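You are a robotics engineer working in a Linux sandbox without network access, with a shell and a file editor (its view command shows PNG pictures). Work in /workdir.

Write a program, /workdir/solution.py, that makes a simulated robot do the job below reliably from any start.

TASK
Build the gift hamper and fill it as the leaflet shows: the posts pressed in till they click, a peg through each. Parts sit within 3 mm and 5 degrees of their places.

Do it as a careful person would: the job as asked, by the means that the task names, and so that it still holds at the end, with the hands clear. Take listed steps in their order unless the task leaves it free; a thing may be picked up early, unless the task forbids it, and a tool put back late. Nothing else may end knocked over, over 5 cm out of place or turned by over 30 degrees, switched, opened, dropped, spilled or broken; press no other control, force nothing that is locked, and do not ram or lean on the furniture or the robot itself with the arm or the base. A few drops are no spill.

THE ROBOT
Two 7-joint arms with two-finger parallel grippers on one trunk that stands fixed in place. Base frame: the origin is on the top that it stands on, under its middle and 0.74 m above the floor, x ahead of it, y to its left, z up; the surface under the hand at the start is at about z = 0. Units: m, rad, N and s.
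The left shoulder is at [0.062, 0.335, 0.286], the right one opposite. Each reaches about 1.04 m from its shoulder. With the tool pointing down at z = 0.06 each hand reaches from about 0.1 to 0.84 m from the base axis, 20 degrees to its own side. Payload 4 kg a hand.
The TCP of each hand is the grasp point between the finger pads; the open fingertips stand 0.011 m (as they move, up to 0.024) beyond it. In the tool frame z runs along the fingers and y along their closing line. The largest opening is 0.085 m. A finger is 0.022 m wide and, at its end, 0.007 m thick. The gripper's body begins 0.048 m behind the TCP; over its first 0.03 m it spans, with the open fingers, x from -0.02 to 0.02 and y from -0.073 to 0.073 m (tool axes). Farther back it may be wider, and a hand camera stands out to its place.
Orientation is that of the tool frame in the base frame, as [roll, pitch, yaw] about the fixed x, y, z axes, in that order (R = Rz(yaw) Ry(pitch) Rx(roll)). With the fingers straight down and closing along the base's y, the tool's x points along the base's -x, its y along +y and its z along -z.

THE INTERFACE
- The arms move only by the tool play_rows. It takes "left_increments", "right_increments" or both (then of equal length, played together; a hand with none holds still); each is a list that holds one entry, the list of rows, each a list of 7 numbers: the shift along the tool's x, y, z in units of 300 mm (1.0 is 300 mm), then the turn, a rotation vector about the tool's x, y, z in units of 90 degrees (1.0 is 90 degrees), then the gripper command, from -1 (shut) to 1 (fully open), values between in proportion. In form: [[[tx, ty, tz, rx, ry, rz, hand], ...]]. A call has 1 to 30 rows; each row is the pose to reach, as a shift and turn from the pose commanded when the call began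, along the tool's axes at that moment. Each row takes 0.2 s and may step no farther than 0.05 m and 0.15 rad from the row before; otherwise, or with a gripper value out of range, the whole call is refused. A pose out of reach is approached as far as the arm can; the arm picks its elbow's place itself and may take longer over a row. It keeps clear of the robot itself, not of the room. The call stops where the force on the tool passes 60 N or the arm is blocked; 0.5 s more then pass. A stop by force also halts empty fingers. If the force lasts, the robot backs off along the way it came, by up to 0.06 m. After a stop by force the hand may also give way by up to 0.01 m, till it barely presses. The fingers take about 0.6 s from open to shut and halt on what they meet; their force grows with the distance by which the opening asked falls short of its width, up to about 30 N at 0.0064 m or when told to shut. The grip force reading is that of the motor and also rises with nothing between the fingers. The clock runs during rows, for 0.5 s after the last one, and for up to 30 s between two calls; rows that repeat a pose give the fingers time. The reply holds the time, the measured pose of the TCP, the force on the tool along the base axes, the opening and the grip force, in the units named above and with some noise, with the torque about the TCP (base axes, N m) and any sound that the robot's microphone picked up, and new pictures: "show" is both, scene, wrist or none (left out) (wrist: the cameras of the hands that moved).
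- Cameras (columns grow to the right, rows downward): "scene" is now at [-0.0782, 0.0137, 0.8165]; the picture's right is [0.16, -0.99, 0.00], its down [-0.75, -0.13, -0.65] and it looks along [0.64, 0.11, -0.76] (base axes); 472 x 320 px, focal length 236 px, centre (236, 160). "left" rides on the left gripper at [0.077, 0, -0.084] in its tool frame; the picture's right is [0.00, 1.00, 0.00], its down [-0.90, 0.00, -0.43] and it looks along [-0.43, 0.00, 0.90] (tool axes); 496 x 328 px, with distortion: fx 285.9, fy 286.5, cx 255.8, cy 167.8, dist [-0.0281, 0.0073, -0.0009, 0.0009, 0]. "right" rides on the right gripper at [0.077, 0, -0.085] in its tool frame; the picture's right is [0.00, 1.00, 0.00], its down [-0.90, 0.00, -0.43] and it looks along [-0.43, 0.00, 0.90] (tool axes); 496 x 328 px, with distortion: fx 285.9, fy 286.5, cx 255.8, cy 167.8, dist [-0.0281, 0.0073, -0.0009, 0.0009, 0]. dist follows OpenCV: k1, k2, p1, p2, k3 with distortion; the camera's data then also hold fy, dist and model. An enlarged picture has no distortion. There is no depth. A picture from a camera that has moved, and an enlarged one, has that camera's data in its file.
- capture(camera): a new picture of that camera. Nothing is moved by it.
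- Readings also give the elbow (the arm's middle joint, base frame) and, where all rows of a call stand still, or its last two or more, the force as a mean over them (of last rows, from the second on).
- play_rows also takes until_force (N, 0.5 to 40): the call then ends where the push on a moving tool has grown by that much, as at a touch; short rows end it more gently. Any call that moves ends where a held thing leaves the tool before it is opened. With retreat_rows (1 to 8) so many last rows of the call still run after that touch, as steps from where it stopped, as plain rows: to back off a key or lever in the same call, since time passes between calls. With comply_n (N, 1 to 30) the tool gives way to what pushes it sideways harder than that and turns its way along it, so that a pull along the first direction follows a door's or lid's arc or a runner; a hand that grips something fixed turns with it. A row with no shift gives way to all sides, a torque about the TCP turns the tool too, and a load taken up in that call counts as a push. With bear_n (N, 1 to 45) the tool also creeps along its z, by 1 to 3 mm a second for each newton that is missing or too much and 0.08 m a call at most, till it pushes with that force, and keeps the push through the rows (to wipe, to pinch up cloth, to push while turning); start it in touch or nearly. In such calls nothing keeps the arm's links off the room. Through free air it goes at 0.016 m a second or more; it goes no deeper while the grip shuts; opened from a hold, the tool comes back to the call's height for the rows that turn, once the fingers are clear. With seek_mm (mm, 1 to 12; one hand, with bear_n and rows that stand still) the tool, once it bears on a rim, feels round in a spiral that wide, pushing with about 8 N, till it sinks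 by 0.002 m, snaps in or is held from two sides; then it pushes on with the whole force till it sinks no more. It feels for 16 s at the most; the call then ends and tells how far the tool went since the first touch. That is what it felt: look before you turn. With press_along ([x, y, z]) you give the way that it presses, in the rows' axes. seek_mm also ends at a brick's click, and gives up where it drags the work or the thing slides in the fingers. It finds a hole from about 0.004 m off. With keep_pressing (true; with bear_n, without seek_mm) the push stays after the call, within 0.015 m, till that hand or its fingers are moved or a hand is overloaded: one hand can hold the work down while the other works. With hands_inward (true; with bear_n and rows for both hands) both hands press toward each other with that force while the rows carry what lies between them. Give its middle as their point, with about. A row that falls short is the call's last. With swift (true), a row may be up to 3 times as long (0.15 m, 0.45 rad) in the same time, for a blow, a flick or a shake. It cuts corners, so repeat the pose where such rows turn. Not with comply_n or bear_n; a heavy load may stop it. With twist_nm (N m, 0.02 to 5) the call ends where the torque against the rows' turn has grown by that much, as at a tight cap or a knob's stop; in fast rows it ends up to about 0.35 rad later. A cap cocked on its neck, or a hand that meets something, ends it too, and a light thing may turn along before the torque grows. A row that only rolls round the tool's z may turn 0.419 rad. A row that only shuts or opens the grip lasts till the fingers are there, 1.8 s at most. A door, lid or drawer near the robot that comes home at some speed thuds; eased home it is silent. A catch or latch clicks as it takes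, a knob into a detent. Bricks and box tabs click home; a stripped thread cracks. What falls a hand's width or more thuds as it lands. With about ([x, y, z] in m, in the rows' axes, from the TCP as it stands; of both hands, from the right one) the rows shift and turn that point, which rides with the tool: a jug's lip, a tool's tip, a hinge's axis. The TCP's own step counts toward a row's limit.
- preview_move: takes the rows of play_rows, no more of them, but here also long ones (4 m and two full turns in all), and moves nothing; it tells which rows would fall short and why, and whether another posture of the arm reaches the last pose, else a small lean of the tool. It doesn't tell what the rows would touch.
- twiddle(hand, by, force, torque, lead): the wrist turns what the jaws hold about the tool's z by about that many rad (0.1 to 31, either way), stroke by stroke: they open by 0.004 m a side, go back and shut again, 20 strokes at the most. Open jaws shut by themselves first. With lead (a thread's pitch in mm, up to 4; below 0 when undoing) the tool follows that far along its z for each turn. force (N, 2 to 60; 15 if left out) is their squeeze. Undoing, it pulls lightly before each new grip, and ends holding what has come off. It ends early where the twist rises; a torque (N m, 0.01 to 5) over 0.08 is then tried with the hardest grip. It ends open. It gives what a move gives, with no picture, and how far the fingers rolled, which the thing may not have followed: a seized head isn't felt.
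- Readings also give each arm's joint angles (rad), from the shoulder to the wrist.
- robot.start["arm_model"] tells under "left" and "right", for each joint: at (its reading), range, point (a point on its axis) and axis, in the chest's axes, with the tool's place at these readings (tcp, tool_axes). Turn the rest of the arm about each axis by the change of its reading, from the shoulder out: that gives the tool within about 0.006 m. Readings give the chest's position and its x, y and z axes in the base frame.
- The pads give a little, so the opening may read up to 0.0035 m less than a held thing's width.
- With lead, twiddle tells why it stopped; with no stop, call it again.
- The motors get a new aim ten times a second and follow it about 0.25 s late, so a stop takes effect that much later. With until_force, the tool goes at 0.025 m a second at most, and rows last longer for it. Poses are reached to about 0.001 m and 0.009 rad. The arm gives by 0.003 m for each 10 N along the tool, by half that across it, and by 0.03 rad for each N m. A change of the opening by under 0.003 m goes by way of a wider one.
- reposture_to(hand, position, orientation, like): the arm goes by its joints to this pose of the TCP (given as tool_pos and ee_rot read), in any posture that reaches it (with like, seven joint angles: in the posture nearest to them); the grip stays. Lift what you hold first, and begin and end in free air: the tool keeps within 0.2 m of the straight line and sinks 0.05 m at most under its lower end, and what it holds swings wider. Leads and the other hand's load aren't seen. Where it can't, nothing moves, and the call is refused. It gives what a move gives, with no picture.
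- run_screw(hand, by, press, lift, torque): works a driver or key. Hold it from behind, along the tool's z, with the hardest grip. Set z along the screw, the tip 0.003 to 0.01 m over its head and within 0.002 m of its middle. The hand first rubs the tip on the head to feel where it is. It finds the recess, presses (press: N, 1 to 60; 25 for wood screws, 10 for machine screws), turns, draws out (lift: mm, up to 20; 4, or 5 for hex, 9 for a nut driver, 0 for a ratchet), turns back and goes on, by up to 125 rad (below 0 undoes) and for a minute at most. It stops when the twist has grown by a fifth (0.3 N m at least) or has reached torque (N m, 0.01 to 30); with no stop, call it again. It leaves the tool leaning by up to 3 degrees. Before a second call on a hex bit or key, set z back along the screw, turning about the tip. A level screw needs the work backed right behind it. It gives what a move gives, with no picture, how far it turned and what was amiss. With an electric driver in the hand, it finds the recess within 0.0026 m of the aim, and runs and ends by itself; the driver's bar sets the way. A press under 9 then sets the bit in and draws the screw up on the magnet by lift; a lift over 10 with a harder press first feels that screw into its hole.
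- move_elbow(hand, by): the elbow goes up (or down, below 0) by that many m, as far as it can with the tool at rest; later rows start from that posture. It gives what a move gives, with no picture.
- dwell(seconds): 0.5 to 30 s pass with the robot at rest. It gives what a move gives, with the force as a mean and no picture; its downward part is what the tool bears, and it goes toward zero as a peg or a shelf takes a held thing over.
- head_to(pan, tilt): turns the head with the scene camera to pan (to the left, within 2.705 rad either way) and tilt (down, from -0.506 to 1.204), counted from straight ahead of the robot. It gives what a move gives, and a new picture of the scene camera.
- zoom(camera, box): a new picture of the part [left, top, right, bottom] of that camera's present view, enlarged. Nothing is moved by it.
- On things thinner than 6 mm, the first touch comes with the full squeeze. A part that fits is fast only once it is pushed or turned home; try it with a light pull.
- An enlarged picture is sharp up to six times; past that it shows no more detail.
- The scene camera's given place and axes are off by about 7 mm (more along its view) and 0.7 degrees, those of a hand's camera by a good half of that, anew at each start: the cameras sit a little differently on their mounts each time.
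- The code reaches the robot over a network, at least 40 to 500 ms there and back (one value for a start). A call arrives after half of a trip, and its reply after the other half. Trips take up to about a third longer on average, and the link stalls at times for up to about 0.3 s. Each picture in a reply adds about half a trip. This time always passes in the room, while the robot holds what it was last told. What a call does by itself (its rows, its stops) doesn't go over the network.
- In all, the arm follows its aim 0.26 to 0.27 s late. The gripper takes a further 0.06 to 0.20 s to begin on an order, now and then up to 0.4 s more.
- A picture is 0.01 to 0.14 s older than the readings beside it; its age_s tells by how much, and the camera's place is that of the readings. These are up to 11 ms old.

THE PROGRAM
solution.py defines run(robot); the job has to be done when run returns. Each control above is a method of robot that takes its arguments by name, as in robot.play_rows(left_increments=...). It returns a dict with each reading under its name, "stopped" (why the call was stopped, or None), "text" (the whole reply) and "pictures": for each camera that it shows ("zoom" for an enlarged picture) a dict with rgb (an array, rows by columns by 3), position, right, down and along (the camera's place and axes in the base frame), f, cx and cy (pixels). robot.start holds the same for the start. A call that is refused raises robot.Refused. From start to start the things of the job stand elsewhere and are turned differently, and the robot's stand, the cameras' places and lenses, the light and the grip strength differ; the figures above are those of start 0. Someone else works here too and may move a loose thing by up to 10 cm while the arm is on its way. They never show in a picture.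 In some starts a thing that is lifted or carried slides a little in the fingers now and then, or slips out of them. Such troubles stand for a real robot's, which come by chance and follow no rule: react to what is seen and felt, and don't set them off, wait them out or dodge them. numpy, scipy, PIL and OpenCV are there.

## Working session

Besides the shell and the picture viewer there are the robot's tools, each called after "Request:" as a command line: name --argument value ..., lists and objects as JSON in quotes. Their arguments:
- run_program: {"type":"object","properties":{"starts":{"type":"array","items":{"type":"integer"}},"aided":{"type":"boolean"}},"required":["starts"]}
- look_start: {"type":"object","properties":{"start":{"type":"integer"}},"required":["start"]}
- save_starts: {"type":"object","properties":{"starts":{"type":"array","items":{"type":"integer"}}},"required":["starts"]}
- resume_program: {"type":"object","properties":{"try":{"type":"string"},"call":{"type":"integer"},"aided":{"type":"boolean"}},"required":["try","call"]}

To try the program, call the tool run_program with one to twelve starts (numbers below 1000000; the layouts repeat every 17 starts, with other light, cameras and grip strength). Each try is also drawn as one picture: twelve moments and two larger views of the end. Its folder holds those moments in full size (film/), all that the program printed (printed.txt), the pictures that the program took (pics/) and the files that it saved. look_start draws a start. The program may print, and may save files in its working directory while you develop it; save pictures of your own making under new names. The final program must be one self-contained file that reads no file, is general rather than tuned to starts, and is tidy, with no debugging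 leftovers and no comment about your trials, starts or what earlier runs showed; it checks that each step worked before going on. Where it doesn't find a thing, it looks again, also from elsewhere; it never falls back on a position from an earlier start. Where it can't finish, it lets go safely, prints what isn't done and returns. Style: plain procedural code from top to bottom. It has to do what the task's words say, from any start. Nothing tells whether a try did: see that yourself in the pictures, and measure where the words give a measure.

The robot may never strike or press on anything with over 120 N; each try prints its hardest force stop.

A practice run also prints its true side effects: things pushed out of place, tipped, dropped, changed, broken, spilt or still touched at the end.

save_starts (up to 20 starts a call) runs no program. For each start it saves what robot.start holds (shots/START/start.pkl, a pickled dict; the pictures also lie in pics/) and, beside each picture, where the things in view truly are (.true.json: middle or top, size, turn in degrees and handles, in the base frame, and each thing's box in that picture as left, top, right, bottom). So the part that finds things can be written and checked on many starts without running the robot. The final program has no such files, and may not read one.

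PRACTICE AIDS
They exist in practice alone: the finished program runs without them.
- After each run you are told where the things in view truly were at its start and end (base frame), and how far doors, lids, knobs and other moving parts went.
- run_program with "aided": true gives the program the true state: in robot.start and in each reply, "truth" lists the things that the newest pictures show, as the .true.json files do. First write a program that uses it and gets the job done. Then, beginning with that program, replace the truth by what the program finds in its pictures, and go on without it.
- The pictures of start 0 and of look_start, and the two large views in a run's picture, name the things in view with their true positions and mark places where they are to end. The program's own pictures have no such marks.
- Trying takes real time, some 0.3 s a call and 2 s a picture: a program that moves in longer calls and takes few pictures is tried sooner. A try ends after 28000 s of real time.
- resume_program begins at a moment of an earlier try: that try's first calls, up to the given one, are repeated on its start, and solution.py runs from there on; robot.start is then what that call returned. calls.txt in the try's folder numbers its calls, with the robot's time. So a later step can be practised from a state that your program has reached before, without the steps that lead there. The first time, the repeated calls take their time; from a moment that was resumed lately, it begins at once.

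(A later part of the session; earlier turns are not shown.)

```bash
cd /workdir; cat src/55_detect* src/57_locate*; ls runs | tail -12; ls dev
```

```text
def visible(kind, place, view, others=()):
    """The share of the part that the picture shows."""
    return 1 - covered(view, apply(place, SHAPES[kind]["skin"]), list(others)).mean()


def stands_out(kind, place, view):
    """The share of the table just round the part that has another colour than the part."""
    bounds = apply(place, SHAPES[kind]["corners"]) - place[:3, 3]
    hull = cv2.convexHull(bounds[:, :2].astype(np.float32))[:, 0]
    rim = np.concatenate([np.linspace(a, b, 8) + 0.005 * (b - a)[::-1] * (1, -1) / (norm(b - a) + 1e-9)
                          for a, b in zip(hull, np.roll(hull, -1, 0))])
    points = np.c_[rim + place[:2, 3], np.zeros(len(rim))]
    places = pixels(view, points[~covered(view, points, [(kind, place)])])[None]
    return 1 - colours_at(share(view, SHAPES[kind]["colour"]), places).mean() if places.size else 1.0


def judge(kind, place, views, others):
    """Fits the part to each view that shows it; returns the best pose and the mean merit."""
    fits = []
    for view in views:
        weight = visible(kind, place, view, others)
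        if weight > 0.5:
            seen, support = fit(kind, place, [view], level(0.003, 0.03), others)
            merit = support * colour_match(kind, seen, view, others) * stands_out(kind, seen, view) ** 0.5
            fits.append((merit, weight ** 3, seen))
    if not fits:
        return place, 0.0
    merits, weights, places = zip(*fits)
    return places[np.argmax(np.multiply(merits, weights))], np.average(merits, weights=weights)


def overlap(first, second):
    depth = -gap(first[1], SHAPES[first[0]]["boxes"], second[1], SHAPES[second[0]]["boxes"])
    return depth > (0.03 if second[0] == "stand" else 0.004)


def candidates(kind, views, count, known):
    """Places on the table where such a part may lie, each with its merit."""
    found = []
    for view in views:
        for place in likely_places(kind, view, known, count):
            if not any(overlap((kind, place), other) for other in known):
                turns = (0, np.pi) if kind == "post" else (0,)
                place, support = max((fit(kind, place @ flat(0, 0, 0, turn), [view], level(0.005, 0.06), known)
                                      for turn in turns), key=lambda result: result[1])
                if (support * colour_match(kind, place, view, known) > 0.25
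                        and all(apart(place, other)[0] > 0.004 for _, other, _ in found)):
                    found.append((kind, *judge(kind, place, views, known)))
    return found


def in_slot(kind, place, views):
    """The pose and merit of such a divider in this slot of the rack."""
    fits = []
    for view in views:
        if visible(kind, place, view) > 0.8:
            seen, support = fit(kind, place, [view], (0.003, 0.0015, 0, 0, 0, 0.015), scenery(kind="rack"), place)
            fits.append((seen, support * colour_match(kind, seen, view, scenery(kind="rack"))))
    return (max(fits, key=lambda result: result[1])[0], np.mean([merit for _, merit in fits])) if fits else (place, 0)


def missing_parts():
    """The parts whose place is not known, and that should stand as they were laid out."""
    return [part for part in STATE["parts"] if part["pose"] is None and part["lost at"] is None]


def detect_dividers(views):
    """Shares the missing dividers out among the rack's slots."""
    missing = [part for part in missing_parts() if "divider" in part["kind"]]
    for _, rack in scenery(kind="rack") if missing else ():
        slots = [rack @ flat(0, y * MM, 5 * MM) for y in SLOTS]
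        slots = [slot for slot in slots if all(
            apart(slot, place)[0] > 0.013 for kind, place in scenery() if "divider" in kind)]
        fits = [[in_slot(part["kind"], slot, views) for slot in slots] for part in missing]
        for row, column in zip(*linear_sum_assignment([[-merit for _, merit in row] for row in fits])):
            if fits[row][column][1] > 0.25:
                missing[row]["pose"] = fits[row][column][0]


def detect(views, kinds):
    """Gives the missing parts of these kinds the best places that do not overlap a known thing."""
    wanted = [part["kind"] for part in missing_parts() if part["kind"] in kinds]
    found = [candidate for kind in sorted(set(wanted))
             for candidate in candidates(kind, views, 2 + wanted.count(kind), scenery())]
    for kind, place, merit in sorted(found, key=lambda candidate: -candidate[2]):
        missing = [part for part in missing_parts() if part["kind"] == kind]
        if missing and merit > (0.2 if kind == "rack" else 0.3) and not any(
                overlap((kind, place), other) or apart(place, other[1])[0] < 0.004 for other in scenery()):
            missing[0]["pose"] = place


def new_part(kind, place=None):
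    return {"kind": kind, "pose": place, "built": False, "lost at": None, "doubted": False}


def find_stands(view):
    """The leaflets stand before the arms' shoulders, the left one facing the robot, the right one the parts."""
    for middle in (flat(0.13, 0.35), flat(0.38, -0.16, 0, np.pi)):
        fits = [fit("stand", middle @ flat(x, y, 0, yaw), [view], (0.015, 0.015, 0.004, 0.008, 0.008, 0.05))
                for x in (-0.04, 0, 0.04) for y in (-0.04, 0, 0.04) for yaw in (-0.15, 0, 0.15)]
        place = max(fits, key=lambda result: result[1])[0]
        STATE["parts"].append(new_part("stand", flat(*place[:2, 3], 0, yaw_of(place))))


# ---------------------------------------------------------------- finding a part that has fallen, however it lies

RESTS = [pose(turn=np.pi / 2 * np.array(turn)) for turn in  # each side of a part can be down
         ((0, 0, 0), (2, 0, 0), (1, 0, 0), (-1, 0, 0), (0, 1, 0), (0, -1, 0))]


def render(view, bodies):
    """For each pixel the depth of the table or of the nearest body, and the body's number (-1 for the table)."""
    rows, columns = np.indices(view["image"].shape[:2])
    rays = np.dstack([(np.dstack([columns, rows]) - view["middle"]) / view["f"], np.ones(rows.shape)])
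    depth, which = eye(view)[2, 3] / np.maximum(-rays @ eye(view)[2, :3], 0.1), np.full(rows.shape, -1)
    for number, (place, boxes) in enumerate(bodies):
        into = inverse(place) @ eye(view)
        for box in boxes:
            places = pixels(view, apply(place, corners(*box)))
            low, high = np.clip([places.min(0), places.max(0) + 2], 0, rows.shape[::-1]).astype(int)
            window = np.s_[low[1]:high[1], low[0]:high[0]]
            ends = (box - into[:3, 3])[:, None, None] / (rays[window] @ into[:3, :3].T + 1e-12)
            near, far = ends.min(0).max(2), ends.max(0).min(2)
            hit = (0 < near) & (near < far) & (near < depth[window])
            depth[window][hit], which[window][hit] = near[hit], number
    return depth.astype(np.float32), which


def smooth_at(view, depth):
    """Which pixels of a rendered depth picture are on no edge."""
    return np.abs(cv2.Laplacian(1 / depth, -1)) < 0.8 / view["f"]


def edge_distances(view, wanted):
    """For faint, plain and strong edges among the wanted pixels, and for each of eight directions, how far
    it is (px) to the nearest such edge."""
    image = cv2.GaussianBlur(np.log(view["image"] + 60), (0, 0), 0.7)
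    right, down = (125 * cv2.Sobel(image, -1, *order) for order in ((1, 0), (0, 1)))
    sine, cosine = (cv2.GaussianBlur(term.sum(2), (0, 0), 1) for term in (-2 * right * down, down ** 2 - right ** 2))
    along = [wanted & (np.cos(np.arctan2(sine, cosine) - angle) > 0.8) for angle in np.arange(8) * np.pi / 4]
    edges = [cv2.Canny(np.int16(right), np.int16(down), low, 1.4 * low, L2gradient=True) > 0 for low in (18, 36, 64)]
    return np.array([[cv2.distanceTransform(np.uint8(~(edge & way)), cv2.DIST_L2, 5) for way in along] for edge in edges])


def read_clues(kind, view, known):
    """What a picture tells of a missing part: the colours and the edges that no known thing accounts for."""
    colours = SHAPES[kind]["colours"]
    depth, which = render(view, [(place, SHAPES[other]["boxes"]) for other, place in known] + view["blockers"])
    alike = [number for number, (other, _) in enumerate(known) if other == "stand" or colours & SHAPES[other]["colours"]]
    mat = cv2.erode(np.uint8(share(view, "mat") > 0.7) | (which >= 0), np.ones((3, 3)))
    table = cv2.fillConvexPoly(np.zeros_like(mat), cv2.convexHull(cv2.findNonZero(mat)), 1)
    telling = cv2.erode(table & ~np.isin(which, alike), np.ones((5, 5)))
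    own = sum(share(view, colour) for colour in colours)
    new = cv2.erode(table & smooth_at(view, depth), np.ones((4, 4))) > 0
    return {"view": view, "depth": depth, "colour": own * telling - (1 - own - share(view, "white")),
            "new": new, "distances": edge_distances(view, new)}


def seen_at(clue, turns, shifts, points):
    """For many poses: the points in the camera's axes, their pixels, and whether nothing known hides them."""
    view, into = clue["view"], inverse(eye(clue["view"])).astype(np.float32)
    seen = points.astype(np.float32) @ (into[:3, :3] @ turns).transpose(0, 2, 1) + apply(into, shifts)[:, None]
    slopes = seen[..., :2] / seen[..., 2:]
    places = np.clip(np.float32(view["f"]) * slopes + np.float32(view["middle"] + 0.5), 0, None).astype(np.int32)
    rows, columns = (np.minimum(places[..., 1 - axis], clue["depth"].shape[axis] - 1) for axis in (0, 1))
    inside = (rows % (clue["depth"].shape[0] - 1) > 0) & (columns % (clue["depth"].shape[1] - 1) > 0)
    return slopes, rows, columns, inside & (seen[..., 2] < clue["depth"][rows, columns] + 0.003)


def colour_merits(kind, clues, turns, shifts, count):
    """For many poses, how far the pictures' colours speak for the part."""
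    merits = 0
    for clue in clues:
        _, rows, columns, shown = seen_at(clue, turns, shifts, SHAPES[kind]["inside"][:count])
        merits += (clue["colour"][rows, columns] * shown).mean(1)
    return merits / len(clues)


def edge_merits(kind, clues, turns, shifts, count, blur):
    """For many poses, how well the part's edges fall within the blur (px) of the pictures' new edges."""
    model, merits = SHAPES[kind], 0
    some = np.linspace(0, len(model["points"]) - 1, count).astype(int)
    points, tangents, outward = (model[key][some].astype(np.float32) for key in ("points", "tangents", "outward"))
    for clue in clues:
        if blur not in clue:
            near = np.exp(-0.5 * (clue["distances"] / blur) ** 2).mean(0)
            clue[blur] = np.array([layer - (cv2.blur(layer, (25, 25)) + 0.1) * clue["new"] for layer in near])
        slopes, rows, columns, shown = seen_at(clue, turns, shifts, points)
        camera = eye(clue["view"]).astype(np.float32)
        shown &= ((((camera[:3, 3] - shifts)[:, None] @ turns) - points) * outward > 0).any(2)
        ways = tangents @ turns.transpose(0, 2, 1) @ camera[:3, :3]
        along = ways[..., :2] - slopes * ways[..., 2:]
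        direction = np.rint(np.arctan2(along[..., 1], along[..., 0]) * (8 / np.pi)).astype(np.int32) % 8
        merits += (clue[blur][direction, rows, columns] * shown).mean(1)
    return merits / len(clues)


def height_map(known):
    """The height of the known things over each square millimetre of the table."""
    heights = np.zeros(np.ptp(BENCH / MM, axis=0).astype(int)[::-1], np.float32)
    boxes = [apply(place, corners(*box)) for kind, place in known for box in SHAPES[kind]["boxes"]]
    for box in sorted(boxes, key=lambda box: box[:, 2].max()):
        cv2.fillConvexPoly(heights, cv2.convexHull(np.int32((box[:, :2] - BENCH[0]) / MM)), box[:, 2].max())
    return heights


def scatter(kind, region, heights, chance, count=20000):
    """Random poses of the part in the region, flat or leaning, on the table or on top of what is there."""
    model = SHAPES[kind]
    odds = 1 / np.ptp(model["corners"], axis=0)[[2, 2, 1, 1, 0, 0]]
    rests = np.array(RESTS)[chance.choice(6, count, p=odds / odds.sum()), :3, :3]
    leans = chance.normal(size=(count, 3)) * (1, 1, 0) * chance.choice((0, 0.15, 0.5), (count, 1))
    spins = np.outer(chance.uniform(0, 2 * np.pi, count), UP)
    turns = np.float32((Rotation.from_rotvec(spins) * Rotation.from_rotvec(leans)).as_matrix() @ rests)
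    shifts = np.c_[chance.uniform(*region, (count, 2)), np.zeros(count)] - turns @ middle_of(kind)
    points = np.float32(model["points"][::len(model["points"]) // 80 + 1]) @ turns.transpose(0, 2, 1)
    cells = np.int32((points[..., :2] + np.float32(shifts[:, None, :2] - BENCH[0])) / MM)
    under = heights[cells[..., 1].clip(0, len(heights) - 1), cells[..., 0].clip(0, heights.shape[1] - 1)]
    on_table, on_top = -points[..., 2].min(1), (under - points[..., 2]).max(1)
    shifts[:, 2] = on_table + (on_top - on_table) * np.minimum(1, chance.uniform(0, 4, count))
    return turns, np.float32(shifts)


def best_of(merits, count, *arrays):
    order = np.argsort(-merits)[:count]
    return [array[order] for array in arrays]


def locate(kind, views, region, known, hints):
    """The pose in the region, or near one of the hints, that the pictures bear out best, and its merit."""
    clues, heights = [read_clues(kind, view, known) for view in views], height_map(known)
    chance, found = np.random.default_rng(), [(hint[None, :3, :3], hint[None, :3, 3]) for hint in 8 * hints]
    for _ in range(25):
        turns, shifts = scatter(kind, region, heights, chance)
        colours = colour_merits(kind, clues, turns, shifts, 10)
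        turns, shifts, colours = best_of(colours.clip(None, 0.3) + chance.uniform(0, 0.3, len(turns)), 5000,
                                         turns, shifts, colours)
        found.append(best_of(edge_merits(kind, clues, turns, shifts, 40, 5) + 0.25 * colours, 24, turns, shifts))
    turns, shifts = map(np.concatenate, zip(*found))
    middle, sizes = middle_of(kind), np.ptp(SHAPES[kind]["corners"], axis=0)
    radii = np.sqrt(sizes @ sizes - sizes ** 2) / 2
    for blur, stride, keep in ((5, 4, 400), (5, 3, 300), (5, 3, 200), (3, 2, 150), (3, 2, 100), (3, 1.5, 80),
                               (2, 1, 60), (2, 1, 40), (1.3, 0.6, 30), (1.3, 0.4, 30), (1.3, 0.3, 30)):
        steps = chance.normal(size=(len(turns), 60, 6)) * stride * MM * np.linspace(0, 1.5, 60)[:, None]
        tried = turns.repeat(60, 0) @ Rotation.from_rotvec(steps[..., 3:].reshape(-1, 3) / radii).as_matrix()
        moves = (shifts + turns @ middle).repeat(60, 0) + steps[..., :3].reshape(-1, 3) - tried @ middle
        tried, moves = np.float32(tried), np.float32(moves)
        merits = edge_merits(kind, clues, tried, moves, 80, blur) + 0.25 * colour_merits(kind, clues, tried, moves, 30)
        best = merits.reshape(-1, 60).argmax(1) + 60 * np.arange(len(turns))
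        turns, shifts, merits = best_of(merits[best], keep, tried[best], moves[best], merits[best])
    return pose(shifts[0], Rotation.from_matrix(turns[0]).as_rotvec()), merits[0]


def underside(kind, place):
    return min(lowest(place, SHAPES[kind]["boxes"]), apply(place, SHAPES[kind]["points"])[:, 2].min())


def lies_flat(kind, place):
    return np.abs(place[2, :3]).max() > 0.99999 and underside(kind, place) < 0.006


def label_shown(place, views):
    """How clearly the views show a bar's label on the top that it has in this pose."""
    points = apply(place, np.mgrid[-10:11:4, -10:11:4, 24:25].reshape(3, -1).T * MM)
    return sum(colours_at(share(view, "white"), pixels(view, points)[None]).mean() - 0.25
               for view in views if unit(eye(view)[:3, 3] - points[0]) @ place[:3, 2] > 0.2)


def settle(kind, place, views):
    """Settles what a part's edges leave open: a jar's spin, a bar's upper side, and whether it lies quite flat."""
    if "jar" in kind:
        place = place @ flat(0, 0, 0, np.arctan2(place[2, 1], place[2, 0]))
    if "bar" in kind:
        place = max(place, place @ turned_over(kind), key=lambda place: label_shown(place, views))
    side = np.abs(place[2, :3]).argmax()
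    lean = np.cross(place[:3, side] * np.sign(place[2, side]), UP)
    level_place = about(middle_of(kind, place), lean) @ place
    if norm(lean) < (0.15 if kind == "peg" else 0.08) and underside(kind, level_place) < 0.002:
        return raised(level_place, -underside(kind, level_place))
    return place
018_start12
018_start4
019_start100
019_start101
019_start102
019_start103
019_start104
019_start105
019_start106
019_start107
019_start108
019_start109
base.py
brief.sh
collect.py
dims.py
e1.py
edit1.py
holds.pkl
ins.py
layouts.pkl
lg.sh
loads.py
names.py
off.py
ortho.py
plan.py
plan2.py
prep.pkl
prep.py
show.py
src_bak_2149
src_bak_ctx5
src_bak_ctx7
state0.pkl
state1.pkl
state11.pkl
state13.pkl
state14.pkl
state2.pkl
state4.pkl
state7.pkl
state8.pkl
state9.pkl
t1.py
t10.py
t11.py
t12.py
t13.py
t14.py
t15.py
t16.py
t17.py
t18.py
t19.py
t2.py
t20.py
t21.py
t22.py
t23.py
t24.py
t3.py
t4.py
t5.py
t6.py
t7.py
t8.py
t9.py
tail.py
x1.py
x2.py
```

```bash
cd /workdir; cat dev/lg.sh dev/base.py dev/t24.py; grep -n "STEP 1[456]\|SETBACK\|SEATED post\| > take post" runs/019_start108/log.txt | tail -30 | cut -c1-200
```

```text
#!/bin/bash
# lg.sh run from_call to_call [width]: the log between two calls, without the simple fits
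awk -v a=$2 -v b=$3 '/^ +#[0-9]+/{n=substr($1,2)+0} n>=a&&n<=b' /workdir/runs/$1/log.txt | grep -v zoom | sed "s/ j3=[-0-9.]*//; s/  */ /g; s/'until_force'/uf/; s/; the commanded pose is now the measured one//" | cut -c1-${4:-190}
import numpy as np
from scipy.spatial.transform import Rotation as Rot
def Rm(e): return Rot.from_euler('xyz',e).as_matrix()
def Rz(a): return Rot.from_euler('z',a).as_matrix()
def Ry(a): return Rot.from_euler('y',a).as_matrix()
def Rx(a): return Rot.from_euler('x',a).as_matrix()
def down(yaw,pitch=0):
    return Rz(yaw)@Ry(pitch)@np.diag([-1.,1,-1])
S={}
def rod(a,t):
    K=np.array([[0,-a[2],a[1]],[a[2],0,-a[0]],[-a[1],a[0],0]])
    return np.eye(3)+np.sin(t)*K+(1-np.cos(t))*K@K
def setup(start):
    S['r']=start
    for h in ('left','right'):
        m=start['arm_model'][h]
        ax=np.array(m['axis']);ax/=np.linalg.norm(ax,axis=1)[:,None]
        S[h]=dict(at=np.array(m['at']),pt=np.array(m['point'])+start['chest position'],ax=ax,tcp=np.array(m['tcp'])+start['chest position'],R=Rot.from_matrix(np.array(m['tool_axes']).T).as_matrix(),rng=np.array(m['range']))
def fk(h,q):
    m=S[h];R=np.eye(3);t=np.zeros(3);P=[];A=[]
    for i in range(7):
        P.append(R@m['pt'][i]+t);A.append(R@m['ax'][i])
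        Ri=rod(m['ax'][i],q[i]-m['at'][i])
        t=t+R@(m['pt'][i]-Ri@m['pt'][i]);R=R@Ri
    return R@m['tcp']+t,R@m['R'],np.array(P),np.array(A)
def ik(h,p,R,q0,it=60):
    q=np.array(q0,float);rng=S[h]['rng']
    for k in range(it):
        pp,RR,P,A=fk(h,q)
        e=np.r_[p-pp,0.3*Rot.from_matrix(R@RR.T).as_rotvec()]
        if np.linalg.norm(e)<2e-4: return q
        J=np.vstack([np.cross(A,pp-P).T,0.3*A.T])
        dq=J.T@np.linalg.solve(J@J.T+1e-4*np.eye(6),e)
        q=np.clip(q+dq*min(1,0.4/np.abs(dq).max()),rng[:,0]+0.05,rng[:,1]-0.05)
    return None
def postures(h,p,R,n=40):
    g=np.random.default_rng(0);out=[]
    for i in range(n):
        q=ik(h,np.array(p),R,np.array([g.uniform(-1.2,1.2),g.uniform(.3,1.2),g.uniform(-1.2,1.2),g.uniform(.8,2),g.uniform(-1.5,1.5),g.uniform(0.3,1.7),g.uniform(-3,3)]))
        if q is not None: out.append(q)
    return out
def best(h,p,R):
    qs=postures(h,p,R);rng=S[h]['rng']
    def c(q):
        m=np.minimum(q-rng[:,0],rng[:,1]-q).min()
        return fk(h,q)[2][3][2]+min(m,0.4)
    return max(qs,key=c) if qs else None
def repost(robot,h,p,R):
    q=best(h,p,R);print('like',q)
    S['r']=robot.reposture_to(hand=h,position=list(map(float,p)),orientation=list(Rot.from_matrix(R).as_euler('xyz')),like=list(map(float,q)))
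    brief(h)
def brief(h):
    r=S['r']
    print(r['time'],h,r[h+'_tool_pos'],r[h+'_ee_rot'],'F',r[h+'_force'],'T',r[h+'_ft_torque'],'open',r[h+'_opening'],r[h+'_grasp_force'],'q',r[h+'_joint angles'],r['stopped'],[l for l in r['text'].split('\n') if not l.startswith(('left_','right_','chest','head','time'))])
def move(robot,h,p,R,g=1,show=None,**kw):
    st=S['r']
    p0=np.array(st[h+'_tool_pos']);R0=Rm(st[h+'_ee_rot'])
    d=R0.T@(np.array(p)-p0); w=Rot.from_matrix(R0.T@R).as_rotvec()
    n=int(max(np.linalg.norm(d)/0.04,np.linalg.norm(w)/0.13))+1
    rows=[list(d*k/n/0.3)+list(w*k/n/(np.pi/2))+[g] for k in range(1,n+1)]
    kw[h+'_increments']=[rows]
    if show: kw['show']=show
    S['r']=robot.play_rows(**kw)
    brief(h)
    return S['r']
def project(c,P):
    P=np.atleast_2d(P)-c['position']
    z=P@c['along'];x=P@c['right']/z;y=P@c['down']/z
    if 'dist' in c:
        k1,k2,p1,p2,k3=c['dist'];r2=x*x+y*y;f=1+k1*r2+k2*r2*r2+k3*r2**3
        x,y=x*f+2*p1*x*y+p2*(r2+2*x*x),y*f+p1*(r2+2*y*y)+2*p2*x*y
    return np.c_[c['f']*x+c['cx'],c.get('fy',c['f'])*y+c['cy']]
def campose(h):
    r=S['r'];c0=S['cam0'][h];p=np.array(r[h+'_tool_pos']);R=Rm(r[h+'_ee_rot'])
    c=dict(c0)
    c['position']=p+R@c0['position']
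    for k in ('right','down','along'): c[k]=R@c0[k]
    return c
def initcam(st):
    S['cam0']={}
    for h in ('left','right'):
        c=dict(st['pictures'][h]);p=np.array(st[h+'_tool_pos']);R=Rm(st[h+'_ee_rot'])
        c['position']=R.T@(c['position']-p)
        for k in ('right','down','along'): c[k]=R.T@c[k]
        S['cam0'][h]=c
LOG=[]
def zoomat(robot,h,P,rad,tag=''):
    c=campose(h);u=project(c,np.array(P))[0];d=(np.array(P)-c['position'])@c['along']
    hh=min(max(rad/d*c['f'],28),163);ww=hh*496/328
    x=np.clip(u[0],ww,496-ww);y=np.clip(u[1],hh,328-hh)
    r=robot.zoom(camera=h,box=[int(x-ww),int(y-hh),int(x+ww),int(y+hh)])
    LOG.append(dict(tag=tag,h=h,pic=r['pictures']['zoom'],pos=S['r'][h+'_tool_pos'],rot=S['r'][h+'_ee_rot'],truth=r.get('truth')))
    return r
def viewpose(P,yaw,pitch,d):
    R=down(yaw,pitch)
    return np.array(P)-R@(np.array([0.077,0,-0.084])+d*np.array([-0.36,0,0.933])),R
exec(open('/workdir/dev/off.py').read())
for s in sys.argv[1:]:
    D=pickle.load(open(f'/workdir/runs/019_start{s}/log.pkl','rb'))
    n,job,st=D['choices'][-1];STATE.update(pickle.loads(st));del D;draw_hamper()
    STATE['reply']={'left_opening':0.034,'right_opening':0.0853}
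    goals=goals_of(job);part,plan=min([(p,best_plan('post',p['pose'],goals,scenery(p))) for p in loose('post')],key=lambda o:o[1]['cost'] if o[1] else 99)
    h=plan['hand'];print(s,h,plan['cost'],job['seat'][:3,3],'other',tool(other_hand(h))[:3,3])
    STATE[other_hand(h)]['tool']=PARKED[other_hand(h)]
    STATE[h].update({'held':part,'in hand':inverse(plan['pose']),'tool':raised(part['pose']@plan['turn']@plan['pose'],0.06)})
    target=raised(holding_at(h,seat_of(job)),0.012+0.0015+0.035);now=tool(h)
    print('now',now[:3,3].round(3),now[:3,2].round(2),posture(h,now),'\ntarget',target[:3,3].round(3),target[:3,2].round(2),posture(h,target))
    for height in np.arange(min(now[2,3],target[2,3]),0.46,0.05):
        a,b=lifted(h,now,height),lifted(h,target,height);ac=swing(h,a,b)
        if ac is None: print(round(height,3),'no swing',posture(h,a) is None,posture(h,b) is None);continue
        R=np.array([room(h,r) for r in [a]+ac]);print(round(height,3),R.min(0).round(3),R.argmin(0),len(R),'down',round(min(room(h,r)[0] for r in line(b,target)),4),(b-target)[:3,3].round(3))
116: ! SETBACK in take the long divider slipped out of the fingers
367: ! SETBACK in take the pale jar slipped out of the fingers
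1013: ! SETBACK in take the red bar slipped out of the fingers
1526:STEP 14 post call 755 cpu 189
1535: > take post right cost=1.6 open=39 grasp=[27.91 -0.   26.64] [   -0.  -2791.6    -0. ] cpu 191
1570: ! SETBACK in aim_at_seat the post does not lie in the fingers as it should
1571: ! SETBACK in seat_part the post does not lie in the fingers as it should
1600:STEP 14 post call 796 cpu 194
1608: > take post right cost=0.8 open=46 grasp=[31.06 -0.   26.72] [   -0.  -2641.6    -0. ] cpu 195
1615: ! SETBACK in take the post is not where it was
1633:STEP 14 post call 818 cpu 198
1642: > take post right cost=0.2 open=46 grasp=[36.55 -0.   25.16] [   -0.  -2341.6    -0. ] cpu 199
1828: ! SETBACK in seat_part the post did not go in
1857:STEP 14 post call 948 cpu 210
1865: > take post right cost=0.2 open=46 grasp=[36.55 -0.   25.16] [   -0.  -2341.6    -0. ] cpu 211
2025: ! SETBACK in seat_part the post did not go in
2056:STEP 14 post call 1057 cpu 220
2065: > take post right cost=0.0 open=46 grasp=[36.55 -0.   25.16] [   -0.  -2341.6    -0. ] cpu 221
2143: SEATED post miss=2.5 [0.34 0.82 2.35] [4.8 0.4 0.3]
2150:STEP 15 post call 1104 cpu 227
2159: > take post left cost=0.6 open=46 grasp=[ 31.06  -0.   -14.72] [  777.2    -0.  -3043.9] cpu 227
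2193: ! SETBACK in aim_at_seat the post does not lie in the fingers as it should
2194: ! SETBACK in seat_part the post does not lie in the fingers as it should
2226:STEP 15 post call 1147 cpu 232
2233: > take post left cost=0.3 open=46 grasp=[ 36.55  -0.   -13.16] [ 1223.4    -0.  -2893.6] cpu 232
2305: SEATED post miss=3.0 [ 0.22  1.75 -2.51] [4.5 1.  1.8]
2312:STEP 16 rail call 1186 cpu 237
```

```bash
cd /workdir; dev/lg.sh 019_start108 760 780 170; echo ......; dev/lg.sh 019_start108 826 880 170
```

```text
 fit[446] hamper v[760] su=0.81 col=1.00 d=[ 5.77 -1.06 -1.28] [ 0. -0.7 -3.4] at [567.9 136. -1.3]
 > take post right cost=1.6 open=39 grasp=[27.91 -0. 26.64] [ -0. -2791.6 -0. ] cpu 191
 #761 t=1356 r n=1 [571.9 12.7 225.4] F [0.0, -0.4, 0.4] T [0.02, 0.02, 0.0] o=38.6/0
 #762 t=1360 r n=12 [522.9 -14. 114.5] F [0.3, -1.0, -0.5] T [-0.03, -0.01, -0.01] o=38.6/0
 #763 t=1363 r n=12 [640.7 -67.7 87.2] F [0.6, 0.0, -0.4] T [-0.02, 0.0, 0.05] o=38.6/0
 #764 t=1364 r move_elbow {'by': 0.1} [640.9 -68.2 87.6] F [-0.4, -0.3, -0.6] T [0.0, -0.02, -0.01] o=38.6/0 right hand out of reach, approached as far as the arm can: ro
 fit[447] post v[765] su=0.94 col=0.92 d=[-0.63 0.46 -0. ] [-0. 0. -1.2] at [639.1 -96.1 -0. ]
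 #766 t=1366 r n=4 [639.3 -66.7 44.9] F [-0.5, 0.4, -0.4] T [0.0, -0.01, 0.02] o=38.6/0
 fit[448] post v[767] su=0.92 col=0.95 d=[-0.28 -0.31 -0. ] [-0. -0. -0.1] at [639.4 -96.4 -0. ]
 #768 t=1367 r n=2 [639. -67.2 44.4] F [0.1, -0.2, 0.4] T [-0.03, 0.0, 0.03] o=38.6/0
 #769 t=1368 r n=2 [640.1 -68.2 44.3] F [0.4, 0.0, -0.7] T [-0.01, -0.05, -0.01] o=38.6/0
 lined up [-0.43 0.11 0.24] [1.5 6. 0.2]
 #770 t=1370 r n=6 {uf: 5} [639.8 -67.7 26.3] F [-0.2, 0.1, -0.5] T [0.02, -0.02, 0.02] o=38.6/0
 #771 t=1371 r n=1 [639.8 -67.7 26. ] F [-0.8, -0.4, 0.6] T [-0.04, -0.01, 0.0] o=33.9/32
 #772 t=1373 r n=7 [639.8 -67.3 86.2] F [0.8, 0.2, -0.5] T [-0.01, 0.0, -0.03] o=33.9/32
 fit[449] post v[773] su=0.90 col=0.94 d=[ 0.01 0.11 -0.11] [ 0. -0.9 -2.5] at [639.9 -98. 60.4]
 fit[450] post v[773] su=0.92 col=0.94 d=[1. 0.08 0.17] [ 0.1 -12.1 -3.3] at [640. -97. 60.7]
 fit[451] post v[773] su=0.92 col=0.94 d=[0.86 0.08 0.28] [ 0.1 -16.2 -3.4] at [640. -97.1 60.8]
 LOAD moved 0.2mm 3mrad [ 0.01 0.11 -0.11] [ 0. -0.9 -2.5]
 > seat_part post cpu 191
 > aim_at_seat post cpu 191
 #774 t=1377 r n=16 [520.8 -10.8 220.1] F [0.5, 0.6, 0.4] T [-0.03, -0.01, 0.02] o=33.9/32
 #775 t=1381 r n=16 [572.7 30. 189.1] F [-3.4, -1.1, 23.2] T [0.38, 0.23, 0.06] o=33.9/32
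 fit[452] post v[776] su=0.54 col=0.74 d=[ 0.01 0.21 -0.76] [ 0. -1.3 -1.6] at [572.2 57.2 160.1]
 fit[453] post v[776] su=0.56 col=0.75 d=[ 0.19 0.18 -1.31] [ -0.1 -13. -5.6] at [572.2 57.8 160.3]
 fit[454] post v[776] su=0.56 col=0.75 d=[ 0.6 0.19 -1.19] [ -0. -25.9 -5.4] at [572.1 57.6 160.7]
 LOAD moved 0.7mm 1mrad [-0. 0.1 -0.65] [-0. -0.5 0.8]
 #777 t=1383 r n=5 [572.2 25.6 142.9] F [-1.3, -2.7, 25.1] T [0.54, 0.1, 0.1] o=33.9/32
 fit[455] post v[778] su=0.12 col=0.52 d=[ 0. -0.37 -0.17] [-0.1 -0.1 0.6] at [572.8 51.6 113.5]
 fit[456] post v[778] su=0.14 col=0.52 d=[ 0.03 -0.34 -0.53] [-0.1 -2.7 2.1] at [572.8 52. 113.5]
 fit[457] post v[778] su=0.11 col=0.51 d=[ 0.57 -0.27 -1.32] [ -0.1 -40.4 1.8] at [572.6 52.7 114.1]
 ! SETBACK in aim_at_seat the post does not lie in the fingers as it should
 ! SETBACK in seat_part the post does not lie in the fingers as it should
 > recover cpu 192
 > put_aside cpu 192
 > set_down cpu 192
 #779 t=1388 r n=17 [494.7 -28. 211.2] F [-0.5, 0.2, -0.4] T [-0.06, 0.01, -0.02] o=33.9/32
 #780 t=1391 r n=16 [570.5 -92.6 65.9] F [0.6, -2.4, -1.1] T [-0.06, 0.0, 0.03] o=33.9/32
......
 #826 t=1480 r move_elbow {'by': 0.1} [579.2 -52.6 168.2] F [-0.2, -0.2, -0.7] T [0.0, -0.01, 0.01] o=45.9/0 right hand out of reach, approached as far as the arm can: ro
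 #827 t=1484 r n=16 [ 570. -105.1 84.4] F [-0.5, -0.4, -1.3] T [0.01, 0.0, 0.01] o=46.4/0
 #828 t=1486 r move_elbow {'by': 0.1} [ 570.4 -104.9 84.8] F [-0.4, -0.3, 0.2] T [0.03, -0.01, 0.06] o=45.9/0 right hand out of reach, approached as far as the arm can: r
 fit[464] post v[829] su=0.41 col=0.89 d=[-0.17 1.71 0. ] [ 0. -0. -23.6] at [570.5 -68.6 0. ]
 #830 t=1488 r n=5 [ 570.1 -105.4 38.5] F [0.6, 0.8, 0.4] T [-0.01, 0.02, 0.02] o=46.3/0
 fit[465] post v[831] su=0.49 col=0.94 d=[-0.1 -0.63 0. ] [ 0. -0. 6.6] at [569.8 -68.5 0. ]
 #832 t=1489 r n=2 [ 571.6 -106.4 38.7] F [-0.7, 0.6, -0.3] T [0.01, 0.02, -0.01] o=46.2/0
 #833 t=1490 r n=2 [ 571.5 -105.2 38.7] F [0.4, 0.1, 0.6] T [-0.03, 0.05, 0.02] o=46.2/0
 lined up [-0.4 0.21 0.12] [0.6 1. 0. ]
 #834 t=1491 r n=5 {uf: 5} [ 571.3 -105.5 25.1] F [0.4, -0.3, 0.0] T [0.01, 0.03, 0.02] o=46.2/0
 #835 t=1493 r n=1 [ 571.2 -105.6 25.2] F [-0.4, 0.8, 0.4] T [-0.01, -0.02, -0.04] o=34.0/31
 #836 t=1495 r n=7 [ 571. -105.6 85.5] F [-0.5, 0.6, -0.6] T [-0.06, 0.0, -0.02] o=34.0/32
 fit[466] post v[837] su=0.42 col=0.93 d=[ 0.03 -0.52 0.14] [-0.2 -0. 0.5] at [569.7 -68.3 61. ]
 fit[467] post v[837] su=0.91 col=0.92 d=[-1.2 0.36 6.88] [ 0. 75.3 -12.1] at [570.6 -67. 67.7]
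 fit[468] post v[837] su=0.90 col=0.92 d=[-0.55 0.35 7.03] [ 0. 83.5 -11.5] at [570.6 -67.7 67.9]
 LOAD moved 7.0mm 76mrad [-1.2 0.36 6.88] [ 0. 75.3 -12.1]
 > seat_part post cpu 200
 > aim_at_seat post cpu 200
 #838 t=1499 r n=13 [574.6 -73.4 259. ] F [-0.2, -0.5, -1.1] T [-0.05, -0.01, -0.01] o=34.0/31
 #839 t=1502 r n=13 [575.5 -13.5 261.2] F [0.0, 0.7, -0.7] T [0.02, 0.05, -0.02] o=34.0/31
 #840 t=1505 r n=13 [573. 27.5 181.1] F [-0.1, 0.1, -1.0] T [0.01, 0.02, 0.04] o=34.0/32
 fit[469] post v[841] su=0.91 col=0.86 d=[-0.03 -0.08 -0.03] [-0.1 0.7 0.8] at [573.2 47.9 143.3]
 fit[470] post v[841] su=0.91 col=0.86 d=[ 0.16 -0.08 -0.16] [-0.3 5.5 0.9] at [573.2 48.1 143.5]
 fit[471] post v[841] su=0.91 col=0.86 d=[ 0.25 -0.08 -0.19] [-0.3 7.2 0.8] at [573.2 48.1 143.6]
 LOAD moved 0.1mm 1mrad [-0.03 -0.08 -0.03] [-0.1 0.7 0.8]
 #842 t=1507 r n=4 [571.7 29. 154.4] F [0.3, -0.9, 6.7] T [0.02, 0.15, 0.02] o=34.0/32
 fit[472] post v[843] su=0.88 col=0.90 d=[-0.12 -0.11 0.1 ] [-0. 2. 1.5] at [571.9 49.4 116.6]
 fit[473] post v[843] su=0.88 col=0.90 d=[ 0.18 -0.11 -0.18] [-0.1 11.8 1.7] at [571.8 49.7 116.9]
 fit[474] post v[843] su=0.88 col=0.90 d=[ 0.42 -0.11 -0.23] [-0.3 16.6 1.6] at [571.8 49.7 117.2]
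 LOAD moved 0.2mm 2mrad [-0.09 -0.03 0.14] [0.1 1.3 0.7]
 fit[475] hamper v[823, 841, 843] su=0.83 col=1.00 d=[-0.15 0.05 -1.19] [ 0.3 -0.1 0.5] at [568.5 131.2 -1.2]
 fit[476] plinth v[823, 841, 843] su=0.56 col=0.00 d=[0. 0.3 0.04] [ 0. 0. -1.1] at [568.2 131.2 -1.2]
 #844 t=1509 r n=2 [571.7 29.6 154.3] F [-2.8, -0.9, 15.5] T [0.01, 0.29, 0.04] o=34.0/32
 #845 t=1510 r n=2 [573.1 29.9 154.2] F [-3.5, -0.9, 21.2] T [0.19, 0.43, -0.01] o=34.5/31
 #846 t=1511 r n=2 [572.4 28.5 146.9] F [-3.0, -1.8, 19.8] T [0.2, 0.37, 0.04] o=34.1/32
 #847 t=1512 r n=2 [572.2 28.8 147. ] F [-2.0, 0.1, 19.8] T [0.34, 0.36, 0.01] o=34.1/32
 #848 t=1513 r n=2 [572.1 28.5 146.9] F [-2.1, 1.0, 21.2] T [0.36, 0.35, 0.01] o=34.1/32
 #849 t=1514 r n=2 [572.6 28.5 146.9] F [-2.6, -0.1, 21.4] T [0.38, 0.24, 0.06] o=34.1/32
 #850 t=1515 r n=2 [572.7 28.6 146.9] F [-2.9, 0.0, 22.5] T [0.33, 0.3, 0.0] o=34.1/32
 #851 t=1516 r n=2 [572.5 28.2 146.9] F [-2.4, -1.0, 22.8] T [0.41, 0.28, -0.01] o=34.1/32
 lined up [-0.49 -0.27 -0.39] [ 1.8 -3.9 -0.1]
 > enter post cpu 201
 #852 t=1517 r n=6 {uf: 3} [571.8 27.6 147.2] F [-0.1, 0.7, 0.0] T [0.08, -0.05, 0.01] o=34.1/32 stopped in row 3 (right hand): UF
 #853 t=1534 r n=3 {'bear_n': 8, 'press_along': [0.74, 0.01, 0.67], 'seek_mm': 2} [571.9 28.6 147.2] F [-0.8, -1.7, 8.0] T [-0.09, 0.15, 0.07] o=34.1/32 the right tool we
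 #854 t=1536 r n=2 [571.1 28.7 149.2] F [-0.2, -0.3, -0.9] T [-0.04, 0.06, 0.0] o=34.1/32
 > aim_at_seat post cpu 201
 #855 t=1538 r n=11 [572.9 27.9 181.3] F [-0.2, 0.3, -1.5] T [0.01, 0.01, -0.03] o=34.1/31
 fit[477] post v[856] su=0.77 col=0.84 d=[ 0.01 -0.21 -0.64] [ 0. -2. 4.] at [572.8 48.9 141.7]
 fit[478] post v[856] su=0.80 col=0.84 d=[ 0.1 -0.17 -0.76] [ 0.1 -13.1 5.9] at [572.7 49.1 141.8]
 fit[479] post v[856] su=0.80 col=0.84 d=[-0.05 -0.17 -0.71] [ 0.2 -16.8 5.9] at [572.7 49. 141.6]
 LOAD moved 2.3mm 4mrad [-2.17 -0.21 -0.69] [ 0. -2. 4.]
 #857 t=1540 r n=3 [573.2 29.1 157.4] F [-2.0, -1.3, 8.2] T [-0.02, 0.14, 0.03] o=34.1/31
 fit[480] post v[858] su=0.77 col=0.87 d=[ 0. -0.22 -0.5 ] [ 0. -1.3 4.3] at [573.2 49.9 117.8]
 fit[481] post v[858] su=0.78 col=0.87 d=[ 0.04 -0.19 -0.66] [ 0.1 -6.4 6. ] at [573.1 50.1 117.8]
 fit[482] post v[858] su=0.77 col=0.87 d=[ 0.61 -0.18 -0.62] [ 0.1 -7.9 6. ] at [573.1 50. 118.4]
 LOAD moved 0.1mm 1mrad [-0.01 -0.01 0.14] [-0. 0.7 0.3]
 fit[483] hamper v[823, 856, 858] su=0.83 col=1.00 d=[-0.29 -0.26 -0.93] [-1.5 -0.3 0.7] at [568.8 131. -0.9]
 fit[484] plinth v[823, 856, 858] su=0.48 col=0.00 d=[0. 0.16 0.01] [ 0. 0. -0.6] at [568.6 131. -0.9]
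 #859 t=1542 r n=2 [572.2 28.3 156.9] F [-1.1, -2.1, 17.4] T [0.06, 0.2, 0.08] o=34.1/32
 #860 t=1543 r n=2 [571.5 28.2 144.9] F [-0.7, 0.7, 8.1] T [0.23, 0.16, 0.01] o=34.1/32
 #861 t=1544 r n=2 [571.3 28.4 145. ] F [-0.7, 1.7, 5.0] T [0.31, 0.08, 0.06] o=34.1/32
 #862 t=1545 r n=2 [571.4 27.2 145. ] F [-1.2, 1.5, 3.1] T [0.32, 0.21, 0.02] o=34.1/32
 #863 t=1546 r n=2 [572.6 27.1 145.1] F [-1.9, 1.5, -0.7] T [0.32, 0.17, 0.05] o=34.1/32
 #864 t=1547 r n=2 [572.8 26.5 147.7] F [-1.5, 0.5, -0.7] T [0.2, 0.27, 0.03] o=34.1/32
 #865 t=1548 r n=2 [573. 26.5 147.9] F [-2.0, 0.4, -1.5] T [-0.01, 0.32, 0.03] o=34.1/31
 #866 t=1549 r n=2 [572.2 26.4 149.1] F [-1.7, -1.0, -0.8] T [-0.25, 0.2, 0.05] o=34.1/32
 #867 t=1550 r n=2 [572.4 26.7 149.1] F [-2.9, -1.5, 0.6] T [-0.27, 0.33, 0.07] o=34.1/31
 #868 t=1551 r n=2 [572.7 26.7 149. ] F [-2.5, -2.2, -0.7] T [-0.35, 0.34, 0.06] o=34.1/32
 lined up [ 0.21 -0.17 -0.71] [-0.3 -0.8 0.7]
 > enter post cpu 202
 #869 t=1553 r n=6 {uf: 3} [572.9 28.5 145.4] F [-1.9, -3.0, 1.7] T [-0.2, 0.32, 0.05] o=34.1/32
 > push_home post cpu 202
 #870 t=1554 r n=6 {uf: 6} [572.8 28.6 144.9] F [-0.1, 0.2, -1.2] T [-0.03, 0.04, 0.02] o=34.1/32 stopped in row 4 (right hand): UF
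 #871 t=1571 r n=3 {'bear_n': 8, 'press_along': [0.76, 0.01, 0.65], 'seek_mm': 2} [573.1 27.9 144.4] F [-3.0, 0.8, 7.9] T [0.25, 0.33, 0.03] o=34.1/32 the right tool went
 #872 t=1573 r n=6 {uf: 6} [572.9 27.6 144.5] F [-0.1, 2.3, -0.5] T [0.25, 0.06, 0.01] o=34.1/31 stopped in row 4 (right hand): UF
 #873 t=1574 r n=6 {uf: 6} [573.2 26.5 144.4] F [-0.7, 1.3, 0.9] T [0.18, 0.17, -0.04] o=34.1/32 stopped in row 4 (right hand): UF
 #874 t=1591 r n=3 {'bear_n': 8, 'press_along': [0.76, 0.01, 0.64], 'seek_mm': 2} [573.6 27.1 144.1] F [-3.4, -0.9, 8.2] T [0.01, 0.4, 0.11] o=34.1/32 the right tool went
 #875 t=1593 r n=6 {uf: 6} [574.4 27.8 144.1] F [-1.1, 0.7, 0.5] T [0.05, 0.09, -0.01] o=34.1/32 stopped in row 5 (right hand): UF
 #876 t=1594 r n=2 [573.4 28.3 157.1] F [-0.5, -0.4, -0.7] T [-0.03, 0.01, -0.02] o=34.1/32
 > aim_at_seat post cpu 202
 #877 t=1597 r n=11 [571.7 27.7 182.4] F [0.6, 1.1, -0.6] T [0.0, 0.03, 0.0] o=34.1/31
 fit[485] post v[878] su=0.76 col=0.86 d=[-0.02 0.17 0.26] [-0. 1.1 -2.5] at [571.8 47.7 142.5]
 fit[486] post v[878] su=0.77 col=0.86 d=[-0.15 0.15 0.25] [-0.1 8.7 -3.6] at [571.8 47.7 142.4]
 fit[487] post v[878] su=0.77 col=0.86 d=[-0.19 0.15 0.21] [-0.1 11.6 -3.6] at [571.8 47.8 142.3]
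 LOAD moved 0.8mm 7mrad [-0.02 0.39 0.76] [-0. 2.3 -6.8]
 #879 t=1598 r n=4 [573. 29.3 153.5] F [0.8, 0.8, -0.8] T [0.09, -0.05, -0.01] o=34.1/32
 fit[488] post v[880] su=0.74 col=0.88 d=[-0.01 0.07 0.15] [-0. 1.2 -1.4] at [573. 49.5 113.7]
 fit[489] post v[880] su=0.76 col=0.88 d=[-0.17 0.05 0.06] [-0.1 11.6 -2.2] at [573. 49.6 113.6]
 fit[490] post v[880] su=0.75 col=0.88 d=[ 0.89 0.05 -0.01] [-0.2 15.2 -2.2] at [573. 49.7 114.6]
 LOAD moved 0.1mm 1mrad [ 0. -0.1 -0.11] [0. 0.1 1.1]
 fit[491] hamper v[823, 878, 880] su=0.71 col=1.00 d=[-0.04 -0.39 -0.71] [-3.7 -0.6 -0.9] at [569.2 130.9 -0.7]
 fit[492] plinth v[823, 878, 880] su=0.52 col=0.00 d=[ 0. -0.37 -0.04] [-0. -0. 1.3] at [569.5 131. -0.8]
```

```bash
cd /workdir; grep "hamper v" runs/019_start108/log.txt | sed -n '/v\[7[0-9][0-9]/p;/v\[8[0-9][0-9]/p' | cut -c1-170; cat dev/show.py | head -40; ls runs/019_start108/pics | sed -n '255,275p' | tr '\n' ' '
```

```text
  fit[403] hamper v[700] su=0.82 col=1.00 d=[0.76 0.05 0.07] [-0.4 -0.2 -1.6] at [568.8 130.1   0.1]
  fit[412] hamper v[711] su=0.45 col=1.00 d=[ 2.11 -0.27 -0.06] [-0.1  0.1  0.7] at [568.5 130.3  -0.1]
  fit[413] hamper v[713] su=0.64 col=1.00 d=[2.79 0.76 0.08] [-0.7  1.8 -3.4] at [567.4 130.9   0.1]
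  fit[414] hamper v[715] su=0.56 col=1.00 d=[1.26 1.21 1.06] [-1.4 -0.3 -3.8] at [567.1 129.4   1.1]
  fit[415] hamper v[718] su=0.49 col=1.00 d=[ 0.56 -1.13  0.7 ] [ 0.7 -2.3  2.8] at [569.4 128.8   0.7]
  fit[417] hamper v[721] su=0.68 col=1.00 d=[ 1.73  1.33 -0.15] [ 0.5  0.2 -1. ] at [566.9 129.8  -0.2]
  fit[429] hamper v[721, 734, 736] su=0.59 col=1.00 d=[ 0.41 -0.14  1.76] [-1.2 -0.2 -0.7] at [567.  130.3   1.8]
  fit[431] hamper v[750] su=0.00 col=1.00 d=[0. 0. 0.] [ 0.  0. -0.] at [567.  130.3   0. ]
  fit[432] hamper v[753] su=0.74 col=1.00 d=[-0.56 -0.4  -0.03] [-0.  -0.8  0.1] at [567.5 129.7  -0. ]
  fit[433] hamper v[755] su=0.77 col=1.00 d=[-0.67 -0.22  0.04] [-1.5  0.1 -1.1] at [567.3 129.6   0. ]
  fit[434] hamper v[750, 753, 755] su=0.75 col=1.00 d=[-0.07 -0.04  0.59] [0.9 0.1 0.2] at [567.1 130.2   0.6]
  fit[446] hamper v[760] su=0.81 col=1.00 d=[ 5.77 -1.06 -1.28] [ 0.  -0.7 -3.4] at [567.9 136.   -1.3]
  fit[461] hamper v[800] su=0.86 col=1.00 d=[-0.6  -0.04 -1.41] [ 0.3 -0.5 -1.9] at [568.5 130.8  -1.4]
  fit[463] hamper v[823] su=0.93 col=1.00 d=[-0.21 -0.94 -1.06] [-0.2 -1.8 -2.7] at [568.5 131.4  -1.1]
  fit[475] hamper v[823, 841, 843] su=0.83 col=1.00 d=[-0.15  0.05 -1.19] [ 0.3 -0.1  0.5] at [568.5 131.2  -1.2]
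  fit[483] hamper v[823, 856, 858] su=0.83 col=1.00 d=[-0.29 -0.26 -0.93] [-1.5 -0.3  0.7] at [568.8 131.   -0.9]
  fit[491] hamper v[823, 878, 880] su=0.71 col=1.00 d=[-0.04 -0.39 -0.71] [-3.7 -0.6 -0.9] at [569.2 130.9  -0.7]
  fit[499] hamper v[823, 895, 897] su=0.66 col=1.00 d=[-0.13  0.17 -0.6 ] [-1.4 -0.6 -1.5] at [569.  130.8  -0.6]
  fit[507] hamper v[823, 912, 914] su=0.67 col=1.00 d=[ 0.14 -0.08 -0.63] [-2.  -0.1 -0.4] at [569.1 131.   -0.6]
# usage: show.py run out k fit[:viewindex] ...
exec(open('/workdir/dev/off.py').read())
run,k=sys.argv[1],float(sys.argv[2]);D=pickle.load(open(f'/workdir/runs/{run}/log.pkl','rb'));STATE.update(D['state'])
ims=[]
for a in sys.argv[3:]:
    if a[0]=='v':
        v=D['views'][int(a[1:])];ims.append(cv2.resize(v['image'][...,::-1],None,fx=k,fy=k,interpolation=cv2.INTER_CUBIC));continue
    n,_,j=a.partition(':');j=int(j or 0);f=D['fits'][int(n)]
    v={**D['views'][f['views'][j]],'blockers':f['blockers'][j]};v['image']=v['image'].astype(np.float32)
    if f['shape'] is not None: SHAPES['hamper']=f['shape']
    ims.append(overlay(v,[(f['kind'],f['pose'])],k,f['others']))
c=2 if len(ims)>1 and k>1 else min(3,len(ims))
while len(ims)%c: ims.append(ims[0]*0)
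ims=[cv2.resize(i,ims[0].shape[1::-1]) for i in ims]
cv2.imwrite('/workdir/pics/a.png',np.vstack([np.hstack(ims[i:i+c]) for i in range(0,len(ims),c)]))
211_zoom.json 211_zoom.png 216_zoom.json 216_zoom.png 219_zoom.json 219_zoom.png 226_zoom.json 226_zoom.png 228_zoom.json 228_zoom.png 241_zoom.json 241_zoom.png 243_zoom.json 243_zoom.png 247_zoom.json 247_zoom.png 249_zoom.json 249_zoom.png 252_zoom.json 252_zoom.png 255_zoom.json 
```

```bash
cd /workdir; export OMP_NUM_THREADS=1 OPENBLAS_NUM_THREADS=1; python3 dev/show.py 019_start108 1.4 446 453 455 472 475:2 480
```

```text
(no output)
```

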